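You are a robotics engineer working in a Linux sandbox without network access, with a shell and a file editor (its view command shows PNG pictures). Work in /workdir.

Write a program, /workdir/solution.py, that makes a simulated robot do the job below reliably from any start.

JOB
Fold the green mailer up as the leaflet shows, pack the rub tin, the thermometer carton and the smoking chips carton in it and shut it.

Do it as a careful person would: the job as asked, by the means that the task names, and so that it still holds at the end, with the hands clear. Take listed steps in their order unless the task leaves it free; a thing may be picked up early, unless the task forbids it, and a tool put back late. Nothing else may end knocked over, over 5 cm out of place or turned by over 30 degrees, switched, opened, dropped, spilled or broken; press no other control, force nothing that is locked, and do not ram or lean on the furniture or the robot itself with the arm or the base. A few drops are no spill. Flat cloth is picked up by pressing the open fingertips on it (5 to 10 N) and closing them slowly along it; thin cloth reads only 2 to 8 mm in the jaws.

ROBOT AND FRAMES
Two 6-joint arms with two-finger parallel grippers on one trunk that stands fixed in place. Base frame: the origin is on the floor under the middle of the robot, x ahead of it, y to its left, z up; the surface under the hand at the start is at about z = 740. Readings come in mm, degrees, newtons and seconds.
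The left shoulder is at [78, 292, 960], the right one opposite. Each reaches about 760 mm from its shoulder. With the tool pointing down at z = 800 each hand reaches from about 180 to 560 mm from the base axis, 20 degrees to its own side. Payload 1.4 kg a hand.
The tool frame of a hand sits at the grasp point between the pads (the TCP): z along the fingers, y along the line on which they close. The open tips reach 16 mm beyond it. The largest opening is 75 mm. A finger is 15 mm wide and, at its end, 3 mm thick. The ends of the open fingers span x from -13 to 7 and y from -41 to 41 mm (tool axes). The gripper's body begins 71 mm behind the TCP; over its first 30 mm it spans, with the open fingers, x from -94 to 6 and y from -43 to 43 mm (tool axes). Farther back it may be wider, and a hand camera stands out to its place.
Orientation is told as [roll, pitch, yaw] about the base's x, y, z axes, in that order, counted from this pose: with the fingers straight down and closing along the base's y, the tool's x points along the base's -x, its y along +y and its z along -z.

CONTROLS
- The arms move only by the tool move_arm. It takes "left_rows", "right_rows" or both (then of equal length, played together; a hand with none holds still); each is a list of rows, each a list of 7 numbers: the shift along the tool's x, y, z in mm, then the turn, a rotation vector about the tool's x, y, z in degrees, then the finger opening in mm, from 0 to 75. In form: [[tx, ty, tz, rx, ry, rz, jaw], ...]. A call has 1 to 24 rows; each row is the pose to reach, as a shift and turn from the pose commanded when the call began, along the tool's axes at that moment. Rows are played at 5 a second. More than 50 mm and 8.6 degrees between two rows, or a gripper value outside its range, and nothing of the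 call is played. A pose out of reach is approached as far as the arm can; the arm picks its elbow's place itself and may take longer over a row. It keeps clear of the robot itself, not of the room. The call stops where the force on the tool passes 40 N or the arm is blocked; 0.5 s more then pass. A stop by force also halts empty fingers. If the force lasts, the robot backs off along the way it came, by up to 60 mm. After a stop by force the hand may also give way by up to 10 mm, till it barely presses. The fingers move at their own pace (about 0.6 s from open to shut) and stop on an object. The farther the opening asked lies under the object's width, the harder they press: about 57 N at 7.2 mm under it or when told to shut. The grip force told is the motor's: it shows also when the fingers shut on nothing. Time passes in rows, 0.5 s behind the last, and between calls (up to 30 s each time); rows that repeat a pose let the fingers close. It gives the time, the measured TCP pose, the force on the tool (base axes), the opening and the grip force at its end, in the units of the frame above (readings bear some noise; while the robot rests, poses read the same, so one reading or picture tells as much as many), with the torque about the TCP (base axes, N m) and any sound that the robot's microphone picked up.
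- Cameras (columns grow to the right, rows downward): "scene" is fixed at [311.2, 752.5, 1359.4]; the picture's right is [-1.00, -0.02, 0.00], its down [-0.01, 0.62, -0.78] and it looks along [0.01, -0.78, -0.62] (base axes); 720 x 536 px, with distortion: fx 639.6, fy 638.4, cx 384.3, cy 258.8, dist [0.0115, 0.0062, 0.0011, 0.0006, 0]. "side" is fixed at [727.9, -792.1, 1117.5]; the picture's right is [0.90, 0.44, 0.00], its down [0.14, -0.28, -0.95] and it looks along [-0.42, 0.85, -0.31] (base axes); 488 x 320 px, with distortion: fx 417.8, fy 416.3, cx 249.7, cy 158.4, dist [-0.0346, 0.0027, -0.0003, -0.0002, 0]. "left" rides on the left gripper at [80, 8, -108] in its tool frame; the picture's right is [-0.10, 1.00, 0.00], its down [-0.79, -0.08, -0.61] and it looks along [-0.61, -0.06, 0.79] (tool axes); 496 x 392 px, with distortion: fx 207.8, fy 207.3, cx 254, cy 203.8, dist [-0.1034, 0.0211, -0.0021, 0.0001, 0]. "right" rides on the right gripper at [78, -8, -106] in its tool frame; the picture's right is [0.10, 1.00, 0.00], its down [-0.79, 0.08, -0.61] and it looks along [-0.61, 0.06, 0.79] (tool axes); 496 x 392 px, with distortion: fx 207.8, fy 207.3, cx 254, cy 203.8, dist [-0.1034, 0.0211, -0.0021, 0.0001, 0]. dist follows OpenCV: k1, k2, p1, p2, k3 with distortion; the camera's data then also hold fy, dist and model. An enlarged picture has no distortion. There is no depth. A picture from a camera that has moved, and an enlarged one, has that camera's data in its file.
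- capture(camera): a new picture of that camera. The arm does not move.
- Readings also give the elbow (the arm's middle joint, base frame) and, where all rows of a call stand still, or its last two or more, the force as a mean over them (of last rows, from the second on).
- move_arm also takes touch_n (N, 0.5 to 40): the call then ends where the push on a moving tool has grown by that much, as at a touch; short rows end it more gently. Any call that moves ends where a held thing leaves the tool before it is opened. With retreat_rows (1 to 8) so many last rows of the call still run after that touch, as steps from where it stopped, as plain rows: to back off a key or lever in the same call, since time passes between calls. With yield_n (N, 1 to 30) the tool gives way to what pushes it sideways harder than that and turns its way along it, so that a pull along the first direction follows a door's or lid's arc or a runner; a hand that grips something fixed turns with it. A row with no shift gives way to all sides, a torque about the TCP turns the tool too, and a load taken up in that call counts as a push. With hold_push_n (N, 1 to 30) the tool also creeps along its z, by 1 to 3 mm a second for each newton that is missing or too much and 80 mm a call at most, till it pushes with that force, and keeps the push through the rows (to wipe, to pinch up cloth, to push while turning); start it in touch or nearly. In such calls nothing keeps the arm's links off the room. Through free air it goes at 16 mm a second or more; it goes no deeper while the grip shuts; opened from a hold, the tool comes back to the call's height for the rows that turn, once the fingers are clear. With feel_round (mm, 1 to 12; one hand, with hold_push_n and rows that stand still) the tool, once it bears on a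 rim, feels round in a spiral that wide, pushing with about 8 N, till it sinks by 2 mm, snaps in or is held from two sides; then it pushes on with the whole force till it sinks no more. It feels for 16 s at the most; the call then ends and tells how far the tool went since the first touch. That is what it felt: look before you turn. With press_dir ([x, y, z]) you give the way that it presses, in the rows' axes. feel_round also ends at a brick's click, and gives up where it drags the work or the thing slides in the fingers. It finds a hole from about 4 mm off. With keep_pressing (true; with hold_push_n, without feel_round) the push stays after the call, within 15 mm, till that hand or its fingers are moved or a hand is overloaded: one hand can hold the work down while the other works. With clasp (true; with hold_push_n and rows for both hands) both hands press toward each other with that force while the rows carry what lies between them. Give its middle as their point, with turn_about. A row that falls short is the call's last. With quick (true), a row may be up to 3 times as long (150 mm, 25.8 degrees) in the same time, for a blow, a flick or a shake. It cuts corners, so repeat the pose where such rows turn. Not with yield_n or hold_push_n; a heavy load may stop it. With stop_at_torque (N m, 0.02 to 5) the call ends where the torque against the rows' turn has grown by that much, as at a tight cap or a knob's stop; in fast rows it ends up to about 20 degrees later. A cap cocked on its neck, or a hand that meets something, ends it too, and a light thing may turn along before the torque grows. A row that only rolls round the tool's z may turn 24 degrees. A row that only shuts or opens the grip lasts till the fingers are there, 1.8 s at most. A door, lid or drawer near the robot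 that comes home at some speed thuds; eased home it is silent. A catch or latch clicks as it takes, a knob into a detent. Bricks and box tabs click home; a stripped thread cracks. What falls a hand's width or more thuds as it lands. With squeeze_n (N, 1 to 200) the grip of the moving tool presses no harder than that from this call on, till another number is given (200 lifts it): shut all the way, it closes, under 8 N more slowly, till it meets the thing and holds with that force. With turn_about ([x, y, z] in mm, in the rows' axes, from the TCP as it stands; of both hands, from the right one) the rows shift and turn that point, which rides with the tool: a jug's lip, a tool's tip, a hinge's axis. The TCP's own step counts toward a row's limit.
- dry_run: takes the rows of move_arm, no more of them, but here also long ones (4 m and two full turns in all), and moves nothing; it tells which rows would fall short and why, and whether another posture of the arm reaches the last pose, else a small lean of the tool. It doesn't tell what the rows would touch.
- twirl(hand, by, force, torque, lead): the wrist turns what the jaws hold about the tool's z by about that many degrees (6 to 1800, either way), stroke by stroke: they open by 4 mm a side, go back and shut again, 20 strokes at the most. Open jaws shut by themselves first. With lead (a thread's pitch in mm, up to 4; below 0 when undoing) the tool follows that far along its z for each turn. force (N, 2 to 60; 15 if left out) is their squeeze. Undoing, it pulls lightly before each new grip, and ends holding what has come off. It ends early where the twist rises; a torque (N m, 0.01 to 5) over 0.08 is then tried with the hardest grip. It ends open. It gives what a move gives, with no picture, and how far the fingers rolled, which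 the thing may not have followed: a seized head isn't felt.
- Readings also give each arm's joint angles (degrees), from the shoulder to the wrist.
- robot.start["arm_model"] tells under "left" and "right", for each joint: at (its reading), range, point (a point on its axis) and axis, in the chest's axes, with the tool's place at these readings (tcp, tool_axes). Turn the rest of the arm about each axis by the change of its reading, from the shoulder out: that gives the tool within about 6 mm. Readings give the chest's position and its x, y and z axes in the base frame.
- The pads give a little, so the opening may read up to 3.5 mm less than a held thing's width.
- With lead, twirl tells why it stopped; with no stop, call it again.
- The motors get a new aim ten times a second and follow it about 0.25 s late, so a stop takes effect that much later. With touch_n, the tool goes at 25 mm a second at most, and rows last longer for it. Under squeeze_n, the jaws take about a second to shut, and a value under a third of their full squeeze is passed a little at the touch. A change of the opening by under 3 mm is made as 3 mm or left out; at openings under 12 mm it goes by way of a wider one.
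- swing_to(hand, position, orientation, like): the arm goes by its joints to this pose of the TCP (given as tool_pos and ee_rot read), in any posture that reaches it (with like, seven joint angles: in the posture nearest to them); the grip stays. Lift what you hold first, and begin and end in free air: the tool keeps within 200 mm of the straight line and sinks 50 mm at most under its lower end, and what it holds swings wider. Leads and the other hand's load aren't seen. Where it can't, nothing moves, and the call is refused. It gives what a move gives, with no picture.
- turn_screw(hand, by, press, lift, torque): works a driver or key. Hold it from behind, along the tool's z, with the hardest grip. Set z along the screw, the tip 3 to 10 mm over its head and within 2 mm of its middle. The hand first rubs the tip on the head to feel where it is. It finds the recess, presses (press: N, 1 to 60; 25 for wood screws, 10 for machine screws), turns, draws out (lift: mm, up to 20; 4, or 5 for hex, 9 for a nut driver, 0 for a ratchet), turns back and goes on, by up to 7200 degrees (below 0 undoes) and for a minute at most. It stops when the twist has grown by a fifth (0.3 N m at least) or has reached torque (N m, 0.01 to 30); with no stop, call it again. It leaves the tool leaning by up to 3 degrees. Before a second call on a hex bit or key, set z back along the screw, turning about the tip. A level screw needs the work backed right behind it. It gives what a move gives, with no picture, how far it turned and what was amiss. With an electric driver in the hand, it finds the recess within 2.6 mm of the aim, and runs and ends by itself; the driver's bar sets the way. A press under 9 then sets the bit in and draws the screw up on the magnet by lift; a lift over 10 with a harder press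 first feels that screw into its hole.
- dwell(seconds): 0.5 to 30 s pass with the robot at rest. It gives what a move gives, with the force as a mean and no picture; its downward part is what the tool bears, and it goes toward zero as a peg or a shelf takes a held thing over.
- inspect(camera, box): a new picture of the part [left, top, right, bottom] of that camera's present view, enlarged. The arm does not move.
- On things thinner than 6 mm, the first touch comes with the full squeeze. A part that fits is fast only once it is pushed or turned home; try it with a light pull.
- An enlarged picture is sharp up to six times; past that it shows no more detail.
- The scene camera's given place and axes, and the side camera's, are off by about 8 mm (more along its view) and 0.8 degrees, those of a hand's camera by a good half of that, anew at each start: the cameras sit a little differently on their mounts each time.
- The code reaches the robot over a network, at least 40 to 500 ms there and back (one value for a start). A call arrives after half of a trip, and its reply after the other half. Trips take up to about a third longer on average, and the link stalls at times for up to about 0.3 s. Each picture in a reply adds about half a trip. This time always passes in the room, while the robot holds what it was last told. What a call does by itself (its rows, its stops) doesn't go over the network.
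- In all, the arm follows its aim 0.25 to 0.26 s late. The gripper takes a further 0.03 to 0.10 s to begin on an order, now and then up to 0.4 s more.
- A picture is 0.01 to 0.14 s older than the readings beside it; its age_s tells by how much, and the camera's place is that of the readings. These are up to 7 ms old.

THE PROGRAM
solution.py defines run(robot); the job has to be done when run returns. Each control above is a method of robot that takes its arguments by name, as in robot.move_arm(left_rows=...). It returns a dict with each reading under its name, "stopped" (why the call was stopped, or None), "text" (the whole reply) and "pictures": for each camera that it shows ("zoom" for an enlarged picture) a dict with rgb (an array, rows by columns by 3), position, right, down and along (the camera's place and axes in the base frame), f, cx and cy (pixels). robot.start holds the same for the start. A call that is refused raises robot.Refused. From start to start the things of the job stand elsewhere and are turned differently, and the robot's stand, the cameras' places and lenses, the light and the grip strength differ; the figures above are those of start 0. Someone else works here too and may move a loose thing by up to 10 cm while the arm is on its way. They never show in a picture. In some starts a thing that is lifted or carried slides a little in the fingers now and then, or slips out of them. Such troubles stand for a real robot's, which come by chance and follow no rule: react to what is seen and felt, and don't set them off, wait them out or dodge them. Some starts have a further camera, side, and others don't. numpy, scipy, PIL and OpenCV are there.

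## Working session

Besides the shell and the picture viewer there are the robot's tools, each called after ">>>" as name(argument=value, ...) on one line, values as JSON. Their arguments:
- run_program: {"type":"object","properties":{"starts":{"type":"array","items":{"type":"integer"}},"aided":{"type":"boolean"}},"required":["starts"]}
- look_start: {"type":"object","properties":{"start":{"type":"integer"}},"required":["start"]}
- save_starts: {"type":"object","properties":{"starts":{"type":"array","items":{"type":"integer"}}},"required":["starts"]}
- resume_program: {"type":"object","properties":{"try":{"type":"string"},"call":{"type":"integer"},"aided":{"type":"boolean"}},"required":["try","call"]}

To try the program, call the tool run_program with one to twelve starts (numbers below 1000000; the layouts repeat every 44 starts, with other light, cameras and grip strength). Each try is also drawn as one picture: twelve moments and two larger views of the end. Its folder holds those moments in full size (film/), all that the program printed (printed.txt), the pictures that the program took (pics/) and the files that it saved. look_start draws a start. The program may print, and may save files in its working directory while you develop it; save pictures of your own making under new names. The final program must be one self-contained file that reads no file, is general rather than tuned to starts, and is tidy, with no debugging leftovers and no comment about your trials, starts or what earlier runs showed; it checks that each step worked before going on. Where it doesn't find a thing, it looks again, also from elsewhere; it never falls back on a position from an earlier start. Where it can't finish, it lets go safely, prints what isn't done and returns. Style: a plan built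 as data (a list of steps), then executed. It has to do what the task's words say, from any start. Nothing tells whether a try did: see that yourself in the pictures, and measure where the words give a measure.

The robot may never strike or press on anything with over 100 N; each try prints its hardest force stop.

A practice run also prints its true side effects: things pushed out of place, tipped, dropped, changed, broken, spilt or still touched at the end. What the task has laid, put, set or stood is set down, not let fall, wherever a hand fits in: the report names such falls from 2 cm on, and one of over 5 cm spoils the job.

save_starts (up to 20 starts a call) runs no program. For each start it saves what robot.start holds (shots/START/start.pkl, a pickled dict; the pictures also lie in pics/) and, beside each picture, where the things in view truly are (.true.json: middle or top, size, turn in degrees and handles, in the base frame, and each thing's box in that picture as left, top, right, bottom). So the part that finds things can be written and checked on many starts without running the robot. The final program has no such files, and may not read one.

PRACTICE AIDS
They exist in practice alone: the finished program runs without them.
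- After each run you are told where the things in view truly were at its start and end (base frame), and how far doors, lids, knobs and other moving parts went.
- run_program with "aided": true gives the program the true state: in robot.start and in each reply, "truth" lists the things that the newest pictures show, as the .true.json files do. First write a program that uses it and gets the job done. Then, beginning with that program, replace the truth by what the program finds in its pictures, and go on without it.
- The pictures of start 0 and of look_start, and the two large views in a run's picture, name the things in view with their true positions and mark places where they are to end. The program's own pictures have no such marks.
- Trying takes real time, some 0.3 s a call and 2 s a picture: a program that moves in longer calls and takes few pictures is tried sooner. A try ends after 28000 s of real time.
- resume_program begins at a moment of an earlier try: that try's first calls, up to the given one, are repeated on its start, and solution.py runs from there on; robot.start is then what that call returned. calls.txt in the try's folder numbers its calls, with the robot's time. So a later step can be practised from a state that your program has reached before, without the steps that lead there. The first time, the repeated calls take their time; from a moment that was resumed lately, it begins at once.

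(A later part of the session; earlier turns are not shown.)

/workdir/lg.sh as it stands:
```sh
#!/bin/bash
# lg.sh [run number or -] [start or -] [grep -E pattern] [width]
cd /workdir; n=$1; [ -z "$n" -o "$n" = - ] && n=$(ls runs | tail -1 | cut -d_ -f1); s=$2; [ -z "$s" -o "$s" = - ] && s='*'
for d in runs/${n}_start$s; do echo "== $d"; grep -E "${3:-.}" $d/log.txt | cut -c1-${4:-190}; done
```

>>> run_program(starts=[16,0,2,23], aided=true)

```text
start 16: the program ran to its end; ended at 320 s after 221 calls; force stops 0; side effects: none; picture: runs/047_start16/film.png
truly, at the start (base frame, mm): green mailer middle [384.0, 6.0, 741.0], turned -92.0 degrees; rub tin middle [377.0, 312.0, 748.0], turned 58.0 degrees; green mailer inside top [388.0, 6.0, 743.0], turned -92.0 degrees; thermometer carton middle [599.0, -280.0, 748.0], turned 98.0 degrees; smoking chips carton middle [612.0, 310.0, 748.0], turned -140.0 degrees; green mailer left wall top middle [391.0, 174.0, 741.0], turned to -0.0 degrees (shut 90.0, open 0.0); green mailer left outer wall middle [389.0, 135.0, 741.0], turned to -0.0 degrees (shut 90.0, open 0.0); green mailer left inner wall middle [393.0, 212.0, 741.0], turned to -0.0 degrees (shut 90.0, open 0.0); green mailer left front ear middle [303.0, 123.0, 741.0], turned to -0.0 degrees (shut 90.0, open 0.0); green mailer right front ear middle [294.0, -103.0, 741.0], turned to -0.0 degrees (shut 90.0, open 0.0); green mailer left back ear middle [474.0, 116.0, 741.0], turned to 0.0 degrees (shut 90.0, open 0.0); green mailer front wall middle [297.0, 10.0, 741.0], turned to 0.0 degrees (shut 90.0, open 0.0); green mailer right outer wall middle [379.0, -122.0, 741.0], turned to -0.0 degrees (shut 90.0, open 0.0); green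 mailer right wall top middle [377.0, -161.0, 741.0], turned to -0.0 degrees (shut 90.0, open 0.0); green mailer back wall middle [471.0, 3.0, 741.0], turned to -0.0 degrees (shut 90.0, open 0.0); green mailer right inner wall middle [376.0, -199.0, 741.0], turned to -0.0 degrees (shut 90.0, open 0.0)
truly, at the end (base frame, mm): green mailer middle [332.0, 1.0, 742.0], turned -91.0 degrees; rub tin middle [347.0, 377.0, 748.0], turned 90.0 degrees; green mailer inside top [336.0, 1.0, 743.0], turned -91.0 degrees; thermometer carton middle [389.0, -401.0, 748.0], turned 1.0 degrees; smoking chips carton middle [612.0, 310.0, 748.0], turned -140.0 degrees; green mailer left inner wall middle [334.0, 207.0, 742.0], turned to 0.1 degrees (shut 90.0, open 0.0); green mailer right front ear middle [245.0, -111.0, 742.0], turned to 0.0 degrees (shut 90.0, open 0.0); green mailer left wall top middle [334.0, 169.0, 742.0], turned to -0.1 degrees (shut 90.0, open 0.0); green mailer right outer wall middle [330.0, -128.0, 741.0], turned to -0.0 degrees (shut 90.0, open 0.0); green mailer front wall middle [245.0, 2.0, 742.0], turned to 0.0 degrees (shut 90.0, open 0.0); green mailer right wall top middle [330.0, -167.0, 742.0], turned to 0.2 degrees (shut 90.0, open 0.0); green mailer left outer wall middle [333.0, 130.0, 742.0], turned to 0.0 degrees (shut 90.0, open 0.0); green mailer right inner wall middle [329.0, -205.0, 742.0], turned to 0.2 degrees (shut 90.0, open 0.0); green mailer left front ear middle [247.0, 115.0, 742.0], turned to 1.3 degrees (shut 90.0, open 0.0); green mailer left back ear middle [407.0, 113.0, 767.0], turned to -1.4 degrees (shut 90.0, open 0.0); green mailer right back ear middle [404.0, -112.0, 767.0], turned to 0.4 degrees (shut 90.0,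 open 0.0)
truly, parts that move: green mailer left wall top turns from 90 (shut) to 0 (open) degrees: -0 at the start, -0.2 to 2.3 on the way, -0.1 at the end; green mailer left outer wall turns from 90 (shut) to 0 (open) degrees: -0 at the start, -2.8 to 3.7 on the way, 0 at the end; green mailer left inner wall turns from 90 (shut) to 0 (open) degrees: -0 at the start, -0 to 2 on the way, 0.1 at the end; green mailer left front ear turns from 90 (shut) to 0 (open) degrees: -0 at the start, -0 to 1.3 on the way, 1.3 at the end; green mailer right front ear turns from 90 (shut) to 0 (open) degrees: -0 at the start, -0 to 0.8 on the way, 0 at the end; green mailer left back ear turns from 90 (shut) to 0 (open) degrees: 0 at the start, -3.3 to 0 on the way, -1.4 at the end; green mailer front wall turns from 90 (shut) to 0 (open) degrees: 0 at the start, 0 to 0 on the way, 0 at the end; green mailer right outer wall turns from 90 (shut) to 0 (open) degrees: -0 at the start, -0 to 0.8 on the way, -0 at the end

start 0: the program ran to its end; ended at 570 s after 372 calls; force stops 0; side effects: none; picture: runs/047_start0/film.png
truly, at the start (base frame, mm): green mailer middle [237.0, -20.0, 741.0], turned -95.0 degrees; rub tin middle [345.0, 331.0, 748.0], turned 16.0 degrees; green mailer inside top [241.0, -20.0, 743.0], turned -95.0 degrees; thermometer carton middle [254.0, -349.0, 748.0], turned 124.0 degrees; smoking chips carton middle [482.0, 179.0, 748.0], turned 145.0 degrees; green mailer right back ear middle [313.0, -140.0, 741.0], turned to 0.0 degrees (shut 90.0, open 0.0); green mailer right outer wall middle [226.0, -148.0, 741.0], turned to -0.0 degrees (shut 90.0, open 0.0); green mailer right wall top middle [223.0, -187.0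, 741.0], turned to -0.0 degrees (shut 90.0, open 0.0); green mailer right lid wing middle [399.0, -142.0, 741.0], turned to 0.0 degrees (shut 90.0, open 0.0); green mailer left inner wall middle [255.0, 185.0, 741.0], turned to -0.0 degrees (shut 90.0, open 0.0); green mailer left wall top middle [252.0, 147.0, 741.0], turned to -0.0 degrees (shut 90.0, open 0.0); green mailer back wall middle [324.0, -27.0, 741.0], turned to -0.0 degrees (shut 90.0, open 0.0); green mailer right inner wall middle [219.0, -225.0, 741.0], turned to -0.0 degrees (shut 90.0, open 0.0); green mailer left outer wall middle [248.0, 109.0, 741.0], turned to -0.0 degrees (shut 90.0, open 0.0); green mailer left back ear middle [332.0, 85.0, 741.0], turned to 0.0 degrees (shut 90.0, open 0.0); green mailer lid middle [409.0, -35.0, 741.0], turned to -0.0 degrees (shut 90.0, open 0.0)
truly, at the end (base frame, mm): green mailer middle [315.0, 40.0, 741.0], turned -85.0 degrees; rub tin middle [344.0, 382.0, 748.0], turned 91.0 degrees; green mailer inside top [319.0, 40.0, 743.0], turned -85.0 degrees; thermometer carton middle [254.0, -349.0, 748.0], turned 124.0 degrees; smoking chips carton middle [461.0, 407.0, 748.0], turned -179.0 degrees; green mailer right front ear middle [239.0, -80.0, 742.0], turned to 0.6 degrees (shut 90.0, open 0.0); green mailer right outer wall middle [326.0, -88.0, 742.0], turned to 0.0 degrees (shut 90.0, open 0.0); green mailer right wall top middle [329.0, -127.0, 742.0], turned to -0.0 degrees (shut 90.0, open 0.0); green mailer left inner wall middle [297.0, 245.0, 742.0], turned to 0.0 degrees (shut 90.0, open 0.0); green mailer front wall middle [228.0, 32.0, 742.0], turned to 0.0 degrees (shut 90.0, open 0.0); green mailer right inner wall middle [333.0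, -165.0, 742.0], turned to 0.0 degrees (shut 90.0, open 0.0); green mailer left wall top middle [300.0, 207.0, 742.0], turned to -0.1 degrees (shut 90.0, open 0.0); green mailer left outer wall middle [303.0, 169.0, 742.0], turned to 0.0 degrees (shut 90.0, open 0.0); green mailer right back ear middle [399.0, -66.0, 767.0], turned to 0.1 degrees (shut 90.0, open 0.0); green mailer left back ear middle [379.0, 159.0, 766.0], turned to -1.3 degrees (shut 90.0, open 0.0); green mailer left front ear middle [220.0, 145.0, 742.0], turned to 1.2 degrees (shut 90.0, open 0.0)
truly, parts that move: green mailer right back ear turns from 90 (shut) to 0 (open) degrees: 0 at the start, 0 to 8.6 on the way, 0.1 at the end; green mailer right outer wall turns from 90 (shut) to 0 (open) degrees: -0 at the start, -0 to 0.7 on the way, 0 at the end; green mailer right wall top turns from 90 (shut) to 0 (open) degrees: -0 at the start, -0.1 to 0.1 on the way, -0 at the end; green mailer right lid wing turns from 90 (shut) to 0 (open) degrees: 0 at the start, 0 to 0.1 on the way, 0.1 at the end; green mailer left inner wall turns from 90 (shut) to 0 (open) degrees: -0 at the start, -0 to 1.5 on the way, 0 at the end; green mailer left wall top turns from 90 (shut) to 0 (open) degrees: -0 at the start, -0.2 to 1.6 on the way, -0.1 at the end; green mailer back wall turns from 90 (shut) to 0 (open) degrees: -0 at the start, -0 to 114.5 on the way, 50.3 at the end; green mailer right inner wall turns from 90 (shut) to 0 (open) degrees: -0 at the start, -0 to 0.1 on the way, 0 at the end

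start 2: the program ran to its end; ended at 343 s after 215 calls; force stops 0; side effects: none; picture: runs/047_start2/film.png
truly, at the start (base frame, mm): green mailer middle [379.0, -186.0, 741.0], turned -87.0 degrees; rub tin middle [635.0, 91.0, 748.0], turned 36.0 degrees; green mailer inside top [383.0, -186.0, 743.0], turned -87.0 degrees; thermometer carton middle [522.0, -478.0, 748.0], turned -112.0 degrees; smoking chips carton middle [507.0, 61.0, 748.0], turned -121.0 degrees; green mailer right front ear middle [299.0, -303.0, 741.0], turned to -0.0 degrees (shut 90.0, open 0.0); green mailer right outer wall middle [386.0, -315.0, 741.0], turned to -0.0 degrees (shut 90.0, open 0.0); green mailer right wall top middle [388.0, -353.0, 741.0], turned to -0.0 degrees (shut 90.0, open 0.0); green mailer right inner wall middle [390.0, -391.0, 741.0], turned to -0.0 degrees (shut 90.0, open 0.0); green mailer front wall middle [292.0, -191.0, 741.0], turned to 0.0 degrees (shut 90.0, open 0.0); green mailer right back ear middle [470.0, -294.0, 741.0], turned to 0.0 degrees (shut 90.0, open 0.0); green mailer back wall middle [466.0, -181.0, 741.0], turned to -0.0 degrees (shut 90.0, open 0.0); green mailer left front ear middle [287.0, -78.0, 741.0], turned to -0.0 degrees (shut 90.0, open 0.0); control knob middle [545.0, 488.0, 756.0], turned -65.0 degrees; green mailer right lid wing middle [556.0, -285.0, 741.0], turned to 0.0 degrees (shut 90.0, open 0.0); green mailer left outer wall middle [372.0, -57.0, 741.0], turned to -0.0 degrees (shut 90.0, open 0.0)
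truly, at the end (base frame, mm): green mailer middle [330.0, -10.0, 742.0], turned -90.0 degrees; rub tin middle [596.0, 369.0, 748.0], turned -45.0 degrees; green mailer inside top [334.0, -10.0, 743.0], turned -90.0 degrees; thermometer carton middle [522.0, -478.0, 748.0], turned -112.0 degrees; smoking chips carton middle [354.0, 375.0, 748.0], turned -90.0 degrees; green mailer left inner wall middle [332.0, 196.0, 742.0], turned to 0.1 degrees (shut 90.0, open 0.0); green mailer right front ear middle [244.0, -122.0, 742.0], turned to 0.1 degrees (shut 90.0, open 0.0); green mailer left wall top middle [332.0, 158.0, 742.0], turned to -0.1 degrees (shut 90.0, open 0.0); green mailer right outer wall middle [329.0, -139.0, 741.0], turned to -0.0 degrees (shut 90.0, open 0.0); green mailer front wall middle [243.0, -9.0, 742.0], turned to 0.0 degrees (shut 90.0, open 0.0); green mailer right wall top middle [329.0, -178.0, 742.0], turned to 0.1 degrees (shut 90.0, open 0.0); green mailer left outer wall middle [331.0, 119.0, 742.0], turned to 0.0 degrees (shut 90.0, open 0.0); green mailer right inner wall middle [328.0, -216.0, 742.0], turned to 0.1 degrees (shut 90.0, open 0.0); green mailer left front ear middle [246.0, 103.0, 742.0], turned to 1.3 degrees (shut 90.0, open 0.0); green mailer left back ear middle [405.0, 102.0, 767.0], turned to -1.3 degrees (shut 90.0, open 0.0); green mailer right back ear middle [403.0, -124.0, 767.0], turned to 0.4 degrees (shut 90.0, open 0.0)
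truly, parts that move: green mailer right front ear turns from 90 (shut) to 0 (open) degrees: -0 at the start, -0 to 0.8 on the way, 0.1 at the end; green mailer right outer wall turns from 90 (shut) to 0 (open) degrees: -0 at the start, -0 to 0.8 on the way, -0 at the end; green mailer right wall top turns from 90 (shut) to 0 (open) degrees: -0 at the start, -0.2 to 0.1 on the way, 0.1 at the end; green mailer right inner wall turns from 90 (shut) to 0 (open) degrees: -0 at the start, -0 to 0.2 on the way, 0.1 at the end; green mailer front wall turns from 90 (shut) to 0 (open) degrees: 0 at the start, 0 to 0 on the way, 0 at the end; green mailer right back ear turns from 90 (shut) to 0 (open) degrees: 0 at the start, 0 to 9.1 on the way, 0.4 at the end; green mailer back wall turns from 90 (shut) to 0 (open) degrees: -0 at the start, -0 to 112.7 on the way, 49.2 at the end; green mailer left front ear turns from 90 (shut) to 0 (open) degrees: -0 at the start, -0 to 1.4 on the way, 1.3 at the end

start 23: the program ran to its end; ended at 162 s after 100 calls; force stops 0; side effects: none; picture: runs/047_start23/film.png
truly, at the start (base frame, mm): green mailer middle [471.0, -160.0, 741.0], turned 88.0 degrees; rub tin middle [510.0, 183.0, 748.0], turned -180.0 degrees; green mailer inside top [467.0, -160.0, 743.0], turned 88.0 degrees; thermometer carton middle [344.0, -421.0, 748.0], turned 145.0 degrees; smoking chips carton middle [377.0, 250.0, 748.0], turned -25.0 degrees; green mailer back wall middle [384.0, -158.0, 741.0], turned to -0.0 degrees (shut 90.0, open 0.0); green mailer lid middle [299.0, -155.0, 741.0], turned to -0.0 degrees (shut 90.0, open 0.0); green mailer left lid wing middle [296.0, -263.0, 741.0], turned to 0.0 degrees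 (shut 90.0, open 0.0); green mailer left back ear middle [382.0, -270.0, 741.0], turned to 0.0 degrees (shut 90.0, open 0.0); green mailer tuck flap middle [217.0, -152.0, 741.0], turned to -0.0 degrees (shut 90.0, open 0.0); green mailer right lid wing middle [303.0, -47.0, 741.0], turned to 0.0 degrees (shut 90.0, open 0.0); green mailer right back ear middle [389.0, -45.0, 741.0], turned to 0.0 degrees (shut 90.0, open 0.0); green mailer left outer wall middle [467.0, -289.0, 741.0], turned to -0.0 degrees (shut 90.0, open 0.0); green mailer right inner wall middle [478.0, 45.0, 741.0], turned to -0.0 degrees (shut 90.0, open 0.0); green mailer right wall top middle [477.0, 7.0, 741.0], turned to -0.0 degrees (shut 90.0, open 0.0); green mailer left wall top middle [466.0, -328.0, 741.0], turned to -0.0 degrees (shut 90.0, open 0.0)
truly, at the end (base frame, mm): green mailer middle [349.0, -115.0, 742.0], turned 26.0 degrees; rub tin middle [447.0, 393.0, 748.0], turned 180.0 degrees; green mailer inside top [347.0, -111.0, 743.0], turned 26.0 degrees; thermometer carton middle [344.0, -421.0, 748.0], turned 145.0 degrees; smoking chips carton middle [351.0, 370.0, 748.0], turned -91.0 degrees; green mailer right lid wing middle [370.0, 87.0, 742.0], turned to 0.0 degrees (shut 90.0, open 0.0); green mailer right back ear middle [412.0, 11.0, 742.0], turned to 0.5 degrees (shut 90.0, open 0.0); green mailer left outer wall middle [233.0, -172.0, 742.0], turned to 0.0 degrees (shut 90.0, open 0.0); green mailer left front ear middle [285.0, -241.0, 742.0], turned to 0.1 degrees (shut 90.0, open 0.0); green mailer right outer wall middle [465.0, -58.0, 742.0], turned to -0.0 degrees (shut 90.0, open 0.0); green mailer right wall top middle [499.0, -41.0, 742.0],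 turned to -0.0 degrees (shut 90.0, open 0.0); green mailer lid middle [273.0, 40.0, 742.0], turned to -0.0 degrees (shut 90.0, open 0.0); green mailer left wall top middle [198.0, -189.0, 742.0], turned to 0.0 degrees (shut 90.0, open 0.0); green mailer front wall middle [387.0, -193.0, 742.0], turned to 0.0 degrees (shut 90.0, open 0.0); green mailer back wall middle [310.0, -37.0, 742.0], turned to 0.0 degrees (shut 90.0, open 0.0); green mailer right inner wall middle [533.0, -24.0, 742.0], turned to 0.0 degrees (shut 90.0, open 0.0)
truly, parts that move: green mailer back wall turns from 90 (shut) to 0 (open) degrees: -0 at the start, -0 to -0 on the way, 0 at the end; green mailer lid turns from 90 (shut) to 0 (open) degrees: -0 at the start, -0 to -0 on the way, -0 at the end; green mailer left lid wing turns from 90 (shut) to 0 (open) degrees: 0 at the start, 0 to 0 on the way, 0 at the end; green mailer left back ear turns from 90 (shut) to 0 (open) degrees: 0 at the start, 0 to 0 on the way, 0 at the end; green mailer tuck flap turns from 90 (shut) to 0 (open) degrees: -0 at the start, -0 to -0 on the way, 0 at the end; green mailer right lid wing turns from 90 (shut) to 0 (open) degrees: 0 at the start, 0 to 0 on the way, 0 at the end; green mailer right back ear turns from 90 (shut) to 0 (open) degrees: 0 at the start, 0 to 0.5 on the way, 0.5 at the end; green mailer left outer wall turns from 90 (shut) to 0 (open) degrees: -0 at the start, -0 to -0 on the way, 0 at the end
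```

```bash
cd /workdir; ./lg.sh 047 16 . 150 | head -70; ./lg.sh 047 23 . 170 | tail -22
```

```text
== runs/047_start16
## 0 find the mailer t=0.0 {x=384 y=6 yaw=-92 the=599,-280,748,98,0 smo=612,310,748,-140,0 rub=377,312,748,58,0}
  look all 1467/73 e 8,-1,-1 d 3,-2,1 -3,4,3 1,-6,8 {}
## 1 calibrate the arms t=2.2 {}
  cal 8 [0.1 0.8 -0. 0. 1.1 -0.5 -0.4 -0.4 -0.6 -0.6 0.4 0.9 -0.3 -0.1 -0.5 -0.4 1.1 -0.5 0.4 0.1 -1.9 6.6 -2.1 -1.7 0.1 0.1 0.1] rms 0.62 1.8
  settle right 6.0 0.6
  look scene 502/0 e 9,-1,-1 d 2,-6,8 {}
  look side 518/0 e 9,-1,-1 d -3,7,7 {}
## 2 find the things t=21.4 {}
  settle right 5.3 0.8
  things the 9,-3,0 smo 13,1,-1 rub 7,0,0 {}
  leaflet 818,790,849,829,835 829.0154247906177
## 3 clear the blank's way t=27.5 {}
  things the 9,-3,0 smo 13,0,-1 rub 11,-1,1 {}
## 4 bring the blank before the robot t=30.5 {}
  look lrs 1486/83 e 9,-2,-1 d 0,0,3 0,1,2 0,-1,0 {}
  slid 5/5 l -170,-19,7 e 0,13,2 F -1,6,9 w0 r 181,-2,8 e 1,12,3 F 0,6,9 w0 {x=349 y=3 yaw=-90}
  look lrs 1126/34 e 8,-2,-1 d 0,0,1 0,1,1 -1,-2,1 {}
  slid 3/3 l -175,16,6 e -1,5,1 F 0,6,8 w0 r 178,20,6 e 2,5,1 F 0,5,8 w0 {x=341}
  look lrs 1105/36 e 7,-2,0 d 1,0,1 0,1,1 -1,-1,1 {}
## 5 clear the room for folding t=61.5 {}
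  things the 9,-3,0 smo 13,0,-1 rub 12,-1,0 {}
  near rub 1.7 10,1,-1 {}
  gripped l -309,34,6 e 1,1,1 F 0,-1,0 w56 {}
  down l -374,6,6 e 1,-5,-1 F 1,-2,2 w56 {rub=347,377,748,90,1}
  things the 9,-3,0 smo 13,0,-1 rub 11,0,0 {}
  near the 1.9 12,-5,-1 {}
  nudged r 285,219,22 e 1,9,4 F 0,6,6 w0 {the=555,-281,748,98,0}
  near the 1.9 11,-3,-1 {}
  near the 1.9 9,-4,-1 {}
  nudged r 241,197,22 e 4,8,4 F 2,4,6 w0 {the=536,-239,748,98,0}
  near the 1.8 11,-2,0 {}
  near the 1.9 6,-1,0 {}
  gripped r 244,195,9 e 1,1,1 F 1,-2,0 w41 {}
  down r 405,42,6 e 0,-2,-1 F -1,-1,1 w41 {the=389,-401,748,1,1}
  things the 5,-6,-1 smo 13,0,-1 rub 11,0,0 {}
## 6 start the back wall t=159.1 {}
  settle right 4.1 0.7
  look lr 879/70 e 8,-2,0 d 0,0,3 0,0,3 bw=1 l=-1 {}
  look r 287/32 e 6,-2,0 d 0,0,-1 bw=1 {}
  pinch 24 r 108,38,-2 e 0,-8,-7 F 0,2,28 w71 {bw=24 rbe=7}
  pinch 51 r 108,41,-5 e 0,-5,-11 F 2,6,24 w65 {low=-3 bw=51}
  look rs 475/9 e 9,0,0 d 0,0,-1 0,1,1 bw=14 l=-2 tf=0 {low=-0 bw=13 rbe=0}
  swung r 46,-36,174 e -2,5,1 F -1,2,0 w0 {bw=114 l=7}
  look rs 842/26 e 8,-1,-1 d 0,0,3 0,0,0 bw=52 l=-0 tf=1 {bw=51 l=1}
## 7 bring the front wall into reach t=240.6 {}
  look lrs 1260/66 e 9,-2,0 d 0,0,2 0,0,3 -1,-1,0 bw=52 {}
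## 8 start the front wall t=240.6 {}
  look lr 798/65 e 9,-2,0 d 0,0,2 0,0,2 fw=0 bw=52 l=-0 {}
  look r 196/30 e 9,-1,0 d 0,0,1 fw=-1 {}
  STOP right hand out of reach, approached as far as the arm can: row 3 (row 3: the arm would meet the robot's body; short by 5.0 mm and 1.0 degrees)
  TROUBLE right hand out of reach, approached as far as the arm can: row 3 (row 3: the arm would meet the robot's body; short by 5.0 mm and 1.0 degree
## 8r start the front wall t=267.7 {x=336 y=1}
  settle left 43.4 11.2
  settle right 38.5 8.3
  look lr 718/51 e 7,-2,0 d 1,-1,1 0,1,2 fw=0 bw=51 l=0 {}
  look r 211/42 e 9,-1,0 d 0,0,1 fw=-1 {}
  STOP right hand out of reach, approached as far as the arm can: row 3 (row 3: the arm would meet the robot's body; short by 7.0 mm and 2.0 degrees)
  TROUBLE right hand out of reach, approached as far as the arm can: row 3 (row 3: the arm would meet the robot's body; short by 7.0 mm and 2.0 degree
## 8rr start the front wall t=294.5 {x=334}
  settle left 43.5 11.1
  settle right 32.9 6.8
  look lr 741/49 e 7,-2,0 d 1,-1,1 0,1,3 fw=1 bw=50 l=0 {}
  look r 203/49 e 9,-1,0 d 0,0,1 fw=-1 {}
  STOP right hand out of reach, approached as far as the arm can: row 2 (row 2: the arm would meet the robot's body; short by 4.0 mm and 1.0 degrees)
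  TROUBLE right hand out of reach, approached as far as the arm can: row 2 (row 2: the arm would meet the robot's body; short by 4.0 mm and 1.0 degree
FAILED start the front wall {x=332 yaw=-91 bw=51}
  near smo 1.6 -3,8,1 {}
  gripped l 413,117,6 e 0,0,0 F 0,0,0 w53 {}
  down l 538,144,6 e -2,5,-1 F -1,1,2 w53 {smo=351,370,749,-91,1}
  things the 7,4,1 smo -7,9,2 rub 0,8,2 {}
  near rub 1.9 -1,9,1 {}
  gripped l 348,-20,5 e 0,0,0 F 0,0,0 w56 {}
  down l 559,54,5 e 0,4,-1 F -1,3,2 w56 {rub=447,393,748,180,0}
  things the 7,4,2 smo -6,9,1 rub -6,10,0 {}
## 4 bring the blank before the robot t=107.9 {}
  look lrs 1569/50 e 5,4,1 d 0,0,2 0,0,3 0,-1,0 {}
  slid 29/46 l 215,57,2 e 35,128,-3 F 10,17,27 w0 r -5,177,8 e 2,-13,3 F -3,-4,9 w0 {x=352 y=-106 yaw=28}
  STOP stopped in row 1 (left hand): the arm was blocked (hand on something outside); the commanded pose is now the measured one
  TROUBLE stopped in row 1 (left hand): the arm was blocked (hand on something outside); the commanded pose is now the measured one {}
## 4r bring the blank before the robot t=141.4 {x=349 y=-115 yaw=26}
  look lrs 105/861 e 114,-5,71 d 0,-2,1 0,1,0 0,0,0 {}
  look lrss 305/707 e 51,64,40 d 0,0,1 1,0,0 -1,1,2 0,0,-1 {}
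  TROUBLE the mailer does not look as expected {}
## 4rr bring the blank before the robot t=154.3 {}
  look lrs 92/925 e 115,-9,70 d 1,-1,1 0,0,0 -1,-2,-2 {}
  look lrss 335/774 e 52,62,40 d 0,-1,0 0,1,1 0,0,-1 0,0,-1 {}
  TROUBLE the mailer does not look as expected {}
FAILED bring the blank before the robot {x=349 y=-115 yaw=26}
```

```bash
cd /workdir; ./lg.sh 047 0 . 150 | sed -n '/^## 4/,$p' | grep -v "settle\|things\|near" | head -48; grep -n "" runs/047_start23/calls.txt | sed -n 76,88p | cut -c1-200; ls runs/047_start23/film runs/047_start23/pics | tail -32 | tr '\n' ' '
```

```text
## 4 bring the blank before the robot t=67.1 {}
  look lrs 1182/43 e 2,-2,-1 d 1,0,2 -1,1,0 -2,-2,0 {}
  slid 7/7 l -208,84,8 e -1,-1,3 F 1,-4,8 w0 r 71,141,5 e 4,-6,0 F 4,-5,7 w0 {x=298 y=-3 yaw=-90}
  look lrs 1075/25 e 2,-2,-2 d 1,-1,0 1,1,-1 -2,0,0 {}
  slid 3/3 l -183,42,6 e -2,1,1 F 1,-3,7 w0 r 169,55,4 e 0,3,-1 F 2,-5,5 w0 {x=312 y=1}
  look lrs 1102/33 e 3,-2,-2 d 1,-1,-1 0,2,0 -1,0,0 {}
## 5 clear the room for folding t=104.9 {}
  gripped l -327,32,6 e 0,3,0 F 0,1,1 w56 {}
  down l -374,35,7 e 2,0,0 F 0,-1,3 w56 {rub=344,382,748,91,0}
## 6 start the back wall t=138.0 {}
  look lr 932/62 e 3,-3,-2 d 1,0,3 -1,0,0 bw=0 l=-0 {}
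  look r 304/46 e 1,-1,-2 d 0,0,0 bw=1 {}
  pinch 24 r 106,40,0 e -2,-6,-6 F -2,2,29 w71 {rbe=9 bw=22}
  pinch 51 r 104,41,-6 e -4,-6,-12 F 1,3,23 w64 {bw=48 low=-2}
  look rs 591/11 e 4,-1,-2 d 0,0,0 -1,0,0 bw=12 l=-1 tf=0 {rbe=0 bw=12 low=-0}
  swung r 48,-35,175 e 0,6,2 F 2,-1,-2 w0 {bw=114 l=8}
  look rs 762/24 e 4,-2,-2 d 0,0,-1 -1,-1,-1 bw=52 l=1 tf=1 {bw=51 l=1}
## 7 bring the front wall into reach t=224.9 {}
  look lrs 1224/52 e 3,-2,-1 d 1,1,2 0,0,-1 -1,-2,-1 bw=52 {}
  slid 3/3 l -212,4,9 e -1,-19,4 F 0,-7,14 w0 r 213,3,5 e 4,-23,0 F 1,-7,11 w0 {x=314}
  look lrs 1250/87 e 3,-3,-2 d 1,1,2 0,0,0 -2,-2,0 bw=52 {yaw=-88}
  slid 3/3 l -212,5,9 e 0,-18,4 F 0,-8,14 w0 r 212,1,6 e 4,-21,1 F 1,-8,13 w0 {}
  look lrs 1246/80 e 3,-3,-2 d 1,1,2 0,0,0 -2,-2,-1 bw=52 {}
  slid 3/3 l -213,4,8 e -1,-18,3 F 0,-6,13 w0 r 212,0,6 e 4,-21,1 F 1,-8,12 w0 {x=316}
  look lrs 1250/93 e 3,-3,-2 d 1,1,2 0,0,0 -2,-2,-1 bw=51 {}
  slid 3/3 l -213,5,8 e -1,-18,3 F 1,-6,13 w0 r 212,0,6 e 4,-20,1 F 1,-8,12 w0 {}
  look lrs 1249/92 e 3,-3,-2 d 1,1,2 0,0,0 -2,-2,0 bw=51 {}
  slid 3/3 l -213,4,9 e -1,-18,4 F 0,-8,14 w0 r 212,0,7 e 5,-19,2 F 2,-7,13 w0 {}
  look lrs 1254/94 e 3,-3,-1 d 1,1,2 0,0,0 -2,-2,0 bw=51 {}
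  slid 3/3 l -212,4,9 e -1,-19,4 F 0,-8,14 w0 r 212,0,6 e 4,-19,1 F 1,-7,11 w0 {}
  look lrs 1252/98 e 2,-3,-1 d 1,1,2 0,0,0 -2,-2,-1 bw=51 {}
  slid 3/3 l -212,5,9 e 0,-18,4 F 0,-8,15 w0 r 213,-1,6 e 5,-19,1 F 2,-7,12 w0 {}
  look lrs 1251/94 e 3,-3,-2 d 1,1,1 0,0,0 -1,-2,0 bw=51 {}
  slid 3/3 l -213,4,8 e -1,-17,3 F 0,-7,13 w0 r 212,-1,6 e 4,-19,1 F 2,-7,12 w0 {}
  look lrs 1250/94 e 3,-3,-2 d 1,1,2 1,0,0 -2,-2,0 bw=51 {}
  slid 3/3 l -213,3,8 e -1,-18,3 F 1,-8,13 w0 r 212,-1,6 e 4,-19,1 F 1,-8,12 w0 {x=318}
  look lrs 1259/91 e 3,-3,-2 d 1,1,2 0,0,0 -2,-2,0 bw=51 {}
  slid 3/3 l -212,4,9 e 0,-17,4 F 1,-8,13 w0 r 212,-1,6 e 4,-19,1 F 1,-7,12 w0 {}
  look lrs 1254/84 e 3,-3,-2 d 1,1,2 0,0,0 -2,-2,0 bw=51 {}
  slid 3/3 l -213,5,8 e -1,-16,3 F 0,-8,14 w0 r 211,0,6 e 3,-18,1 F 2,-7,12 w0 {}
  look lrs 1254/85 e 3,-3,-2 d 1,1,2 1,0,0 -2,-2,0 bw=51 {}
  slid 3/3 l -213,4,8 e -1,-16,3 F 0,-8,13 w0 r 211,-1,6 e 3,-18,1 F 2,-8,12 w0 {}
  TROUBLE the blank does not slide to its place {x=320}
## 7r bring the front wall into reach t=439.2 {}
  look lrs 1364/73 e 1,-4,-1 d 1,2,3 1,0,1 -3,-3,0 bw=51 {}
  slid 3/3 l -216,4,9 e -3,-17,4 F 1,-8,14 w0 r 210,2,7 e 3,-15,2 F 2,-6,12 w1 {}
  look lrs 1244/77 e 2,-3,-1 d 1,2,2 0,-1,0 -2,-2,0 bw=51 {}
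  slid 3/3 l -215,4,9 e -3,-15,4 F 1,-7,12 w0 r 210,1,6 e 2,-14,1 F 2,-7,11 w1 {}
76:76 122.1 s move_arm
77:77 127.8 s move_arm
78:78 130.3 s move_arm
79:79 131.3 s move_arm
80:80 132.8 s move_arm
81:81 134.4 s move_arm
82:82 136.3 s move_arm
83:83 137.8 s move_arm
84:84 139.6 s move_arm
85:85 141.4 s move_arm
86:86 141.8 s capture
87:87 142.3 s capture
88:88 142.9 s capture
061_left.json 061_left.png 080_left.json 080_left.png 081_right.json 081_right.png 082_scene.json 082_scene.png 083_side.json 083_side.png 084_left.json 084_left.png 085_right.json 085_right.png 086_scene.json 086_scene.png 103_left.json 103_left.png 104_right.json 104_right.png 105_scene.json 105_scene.png 106_side.json 106_side.png 113_left.json 113_left.png 114_right.json 114_right.png 115_scene.json 115_scene.png 116_side.json 116_side.png 
```

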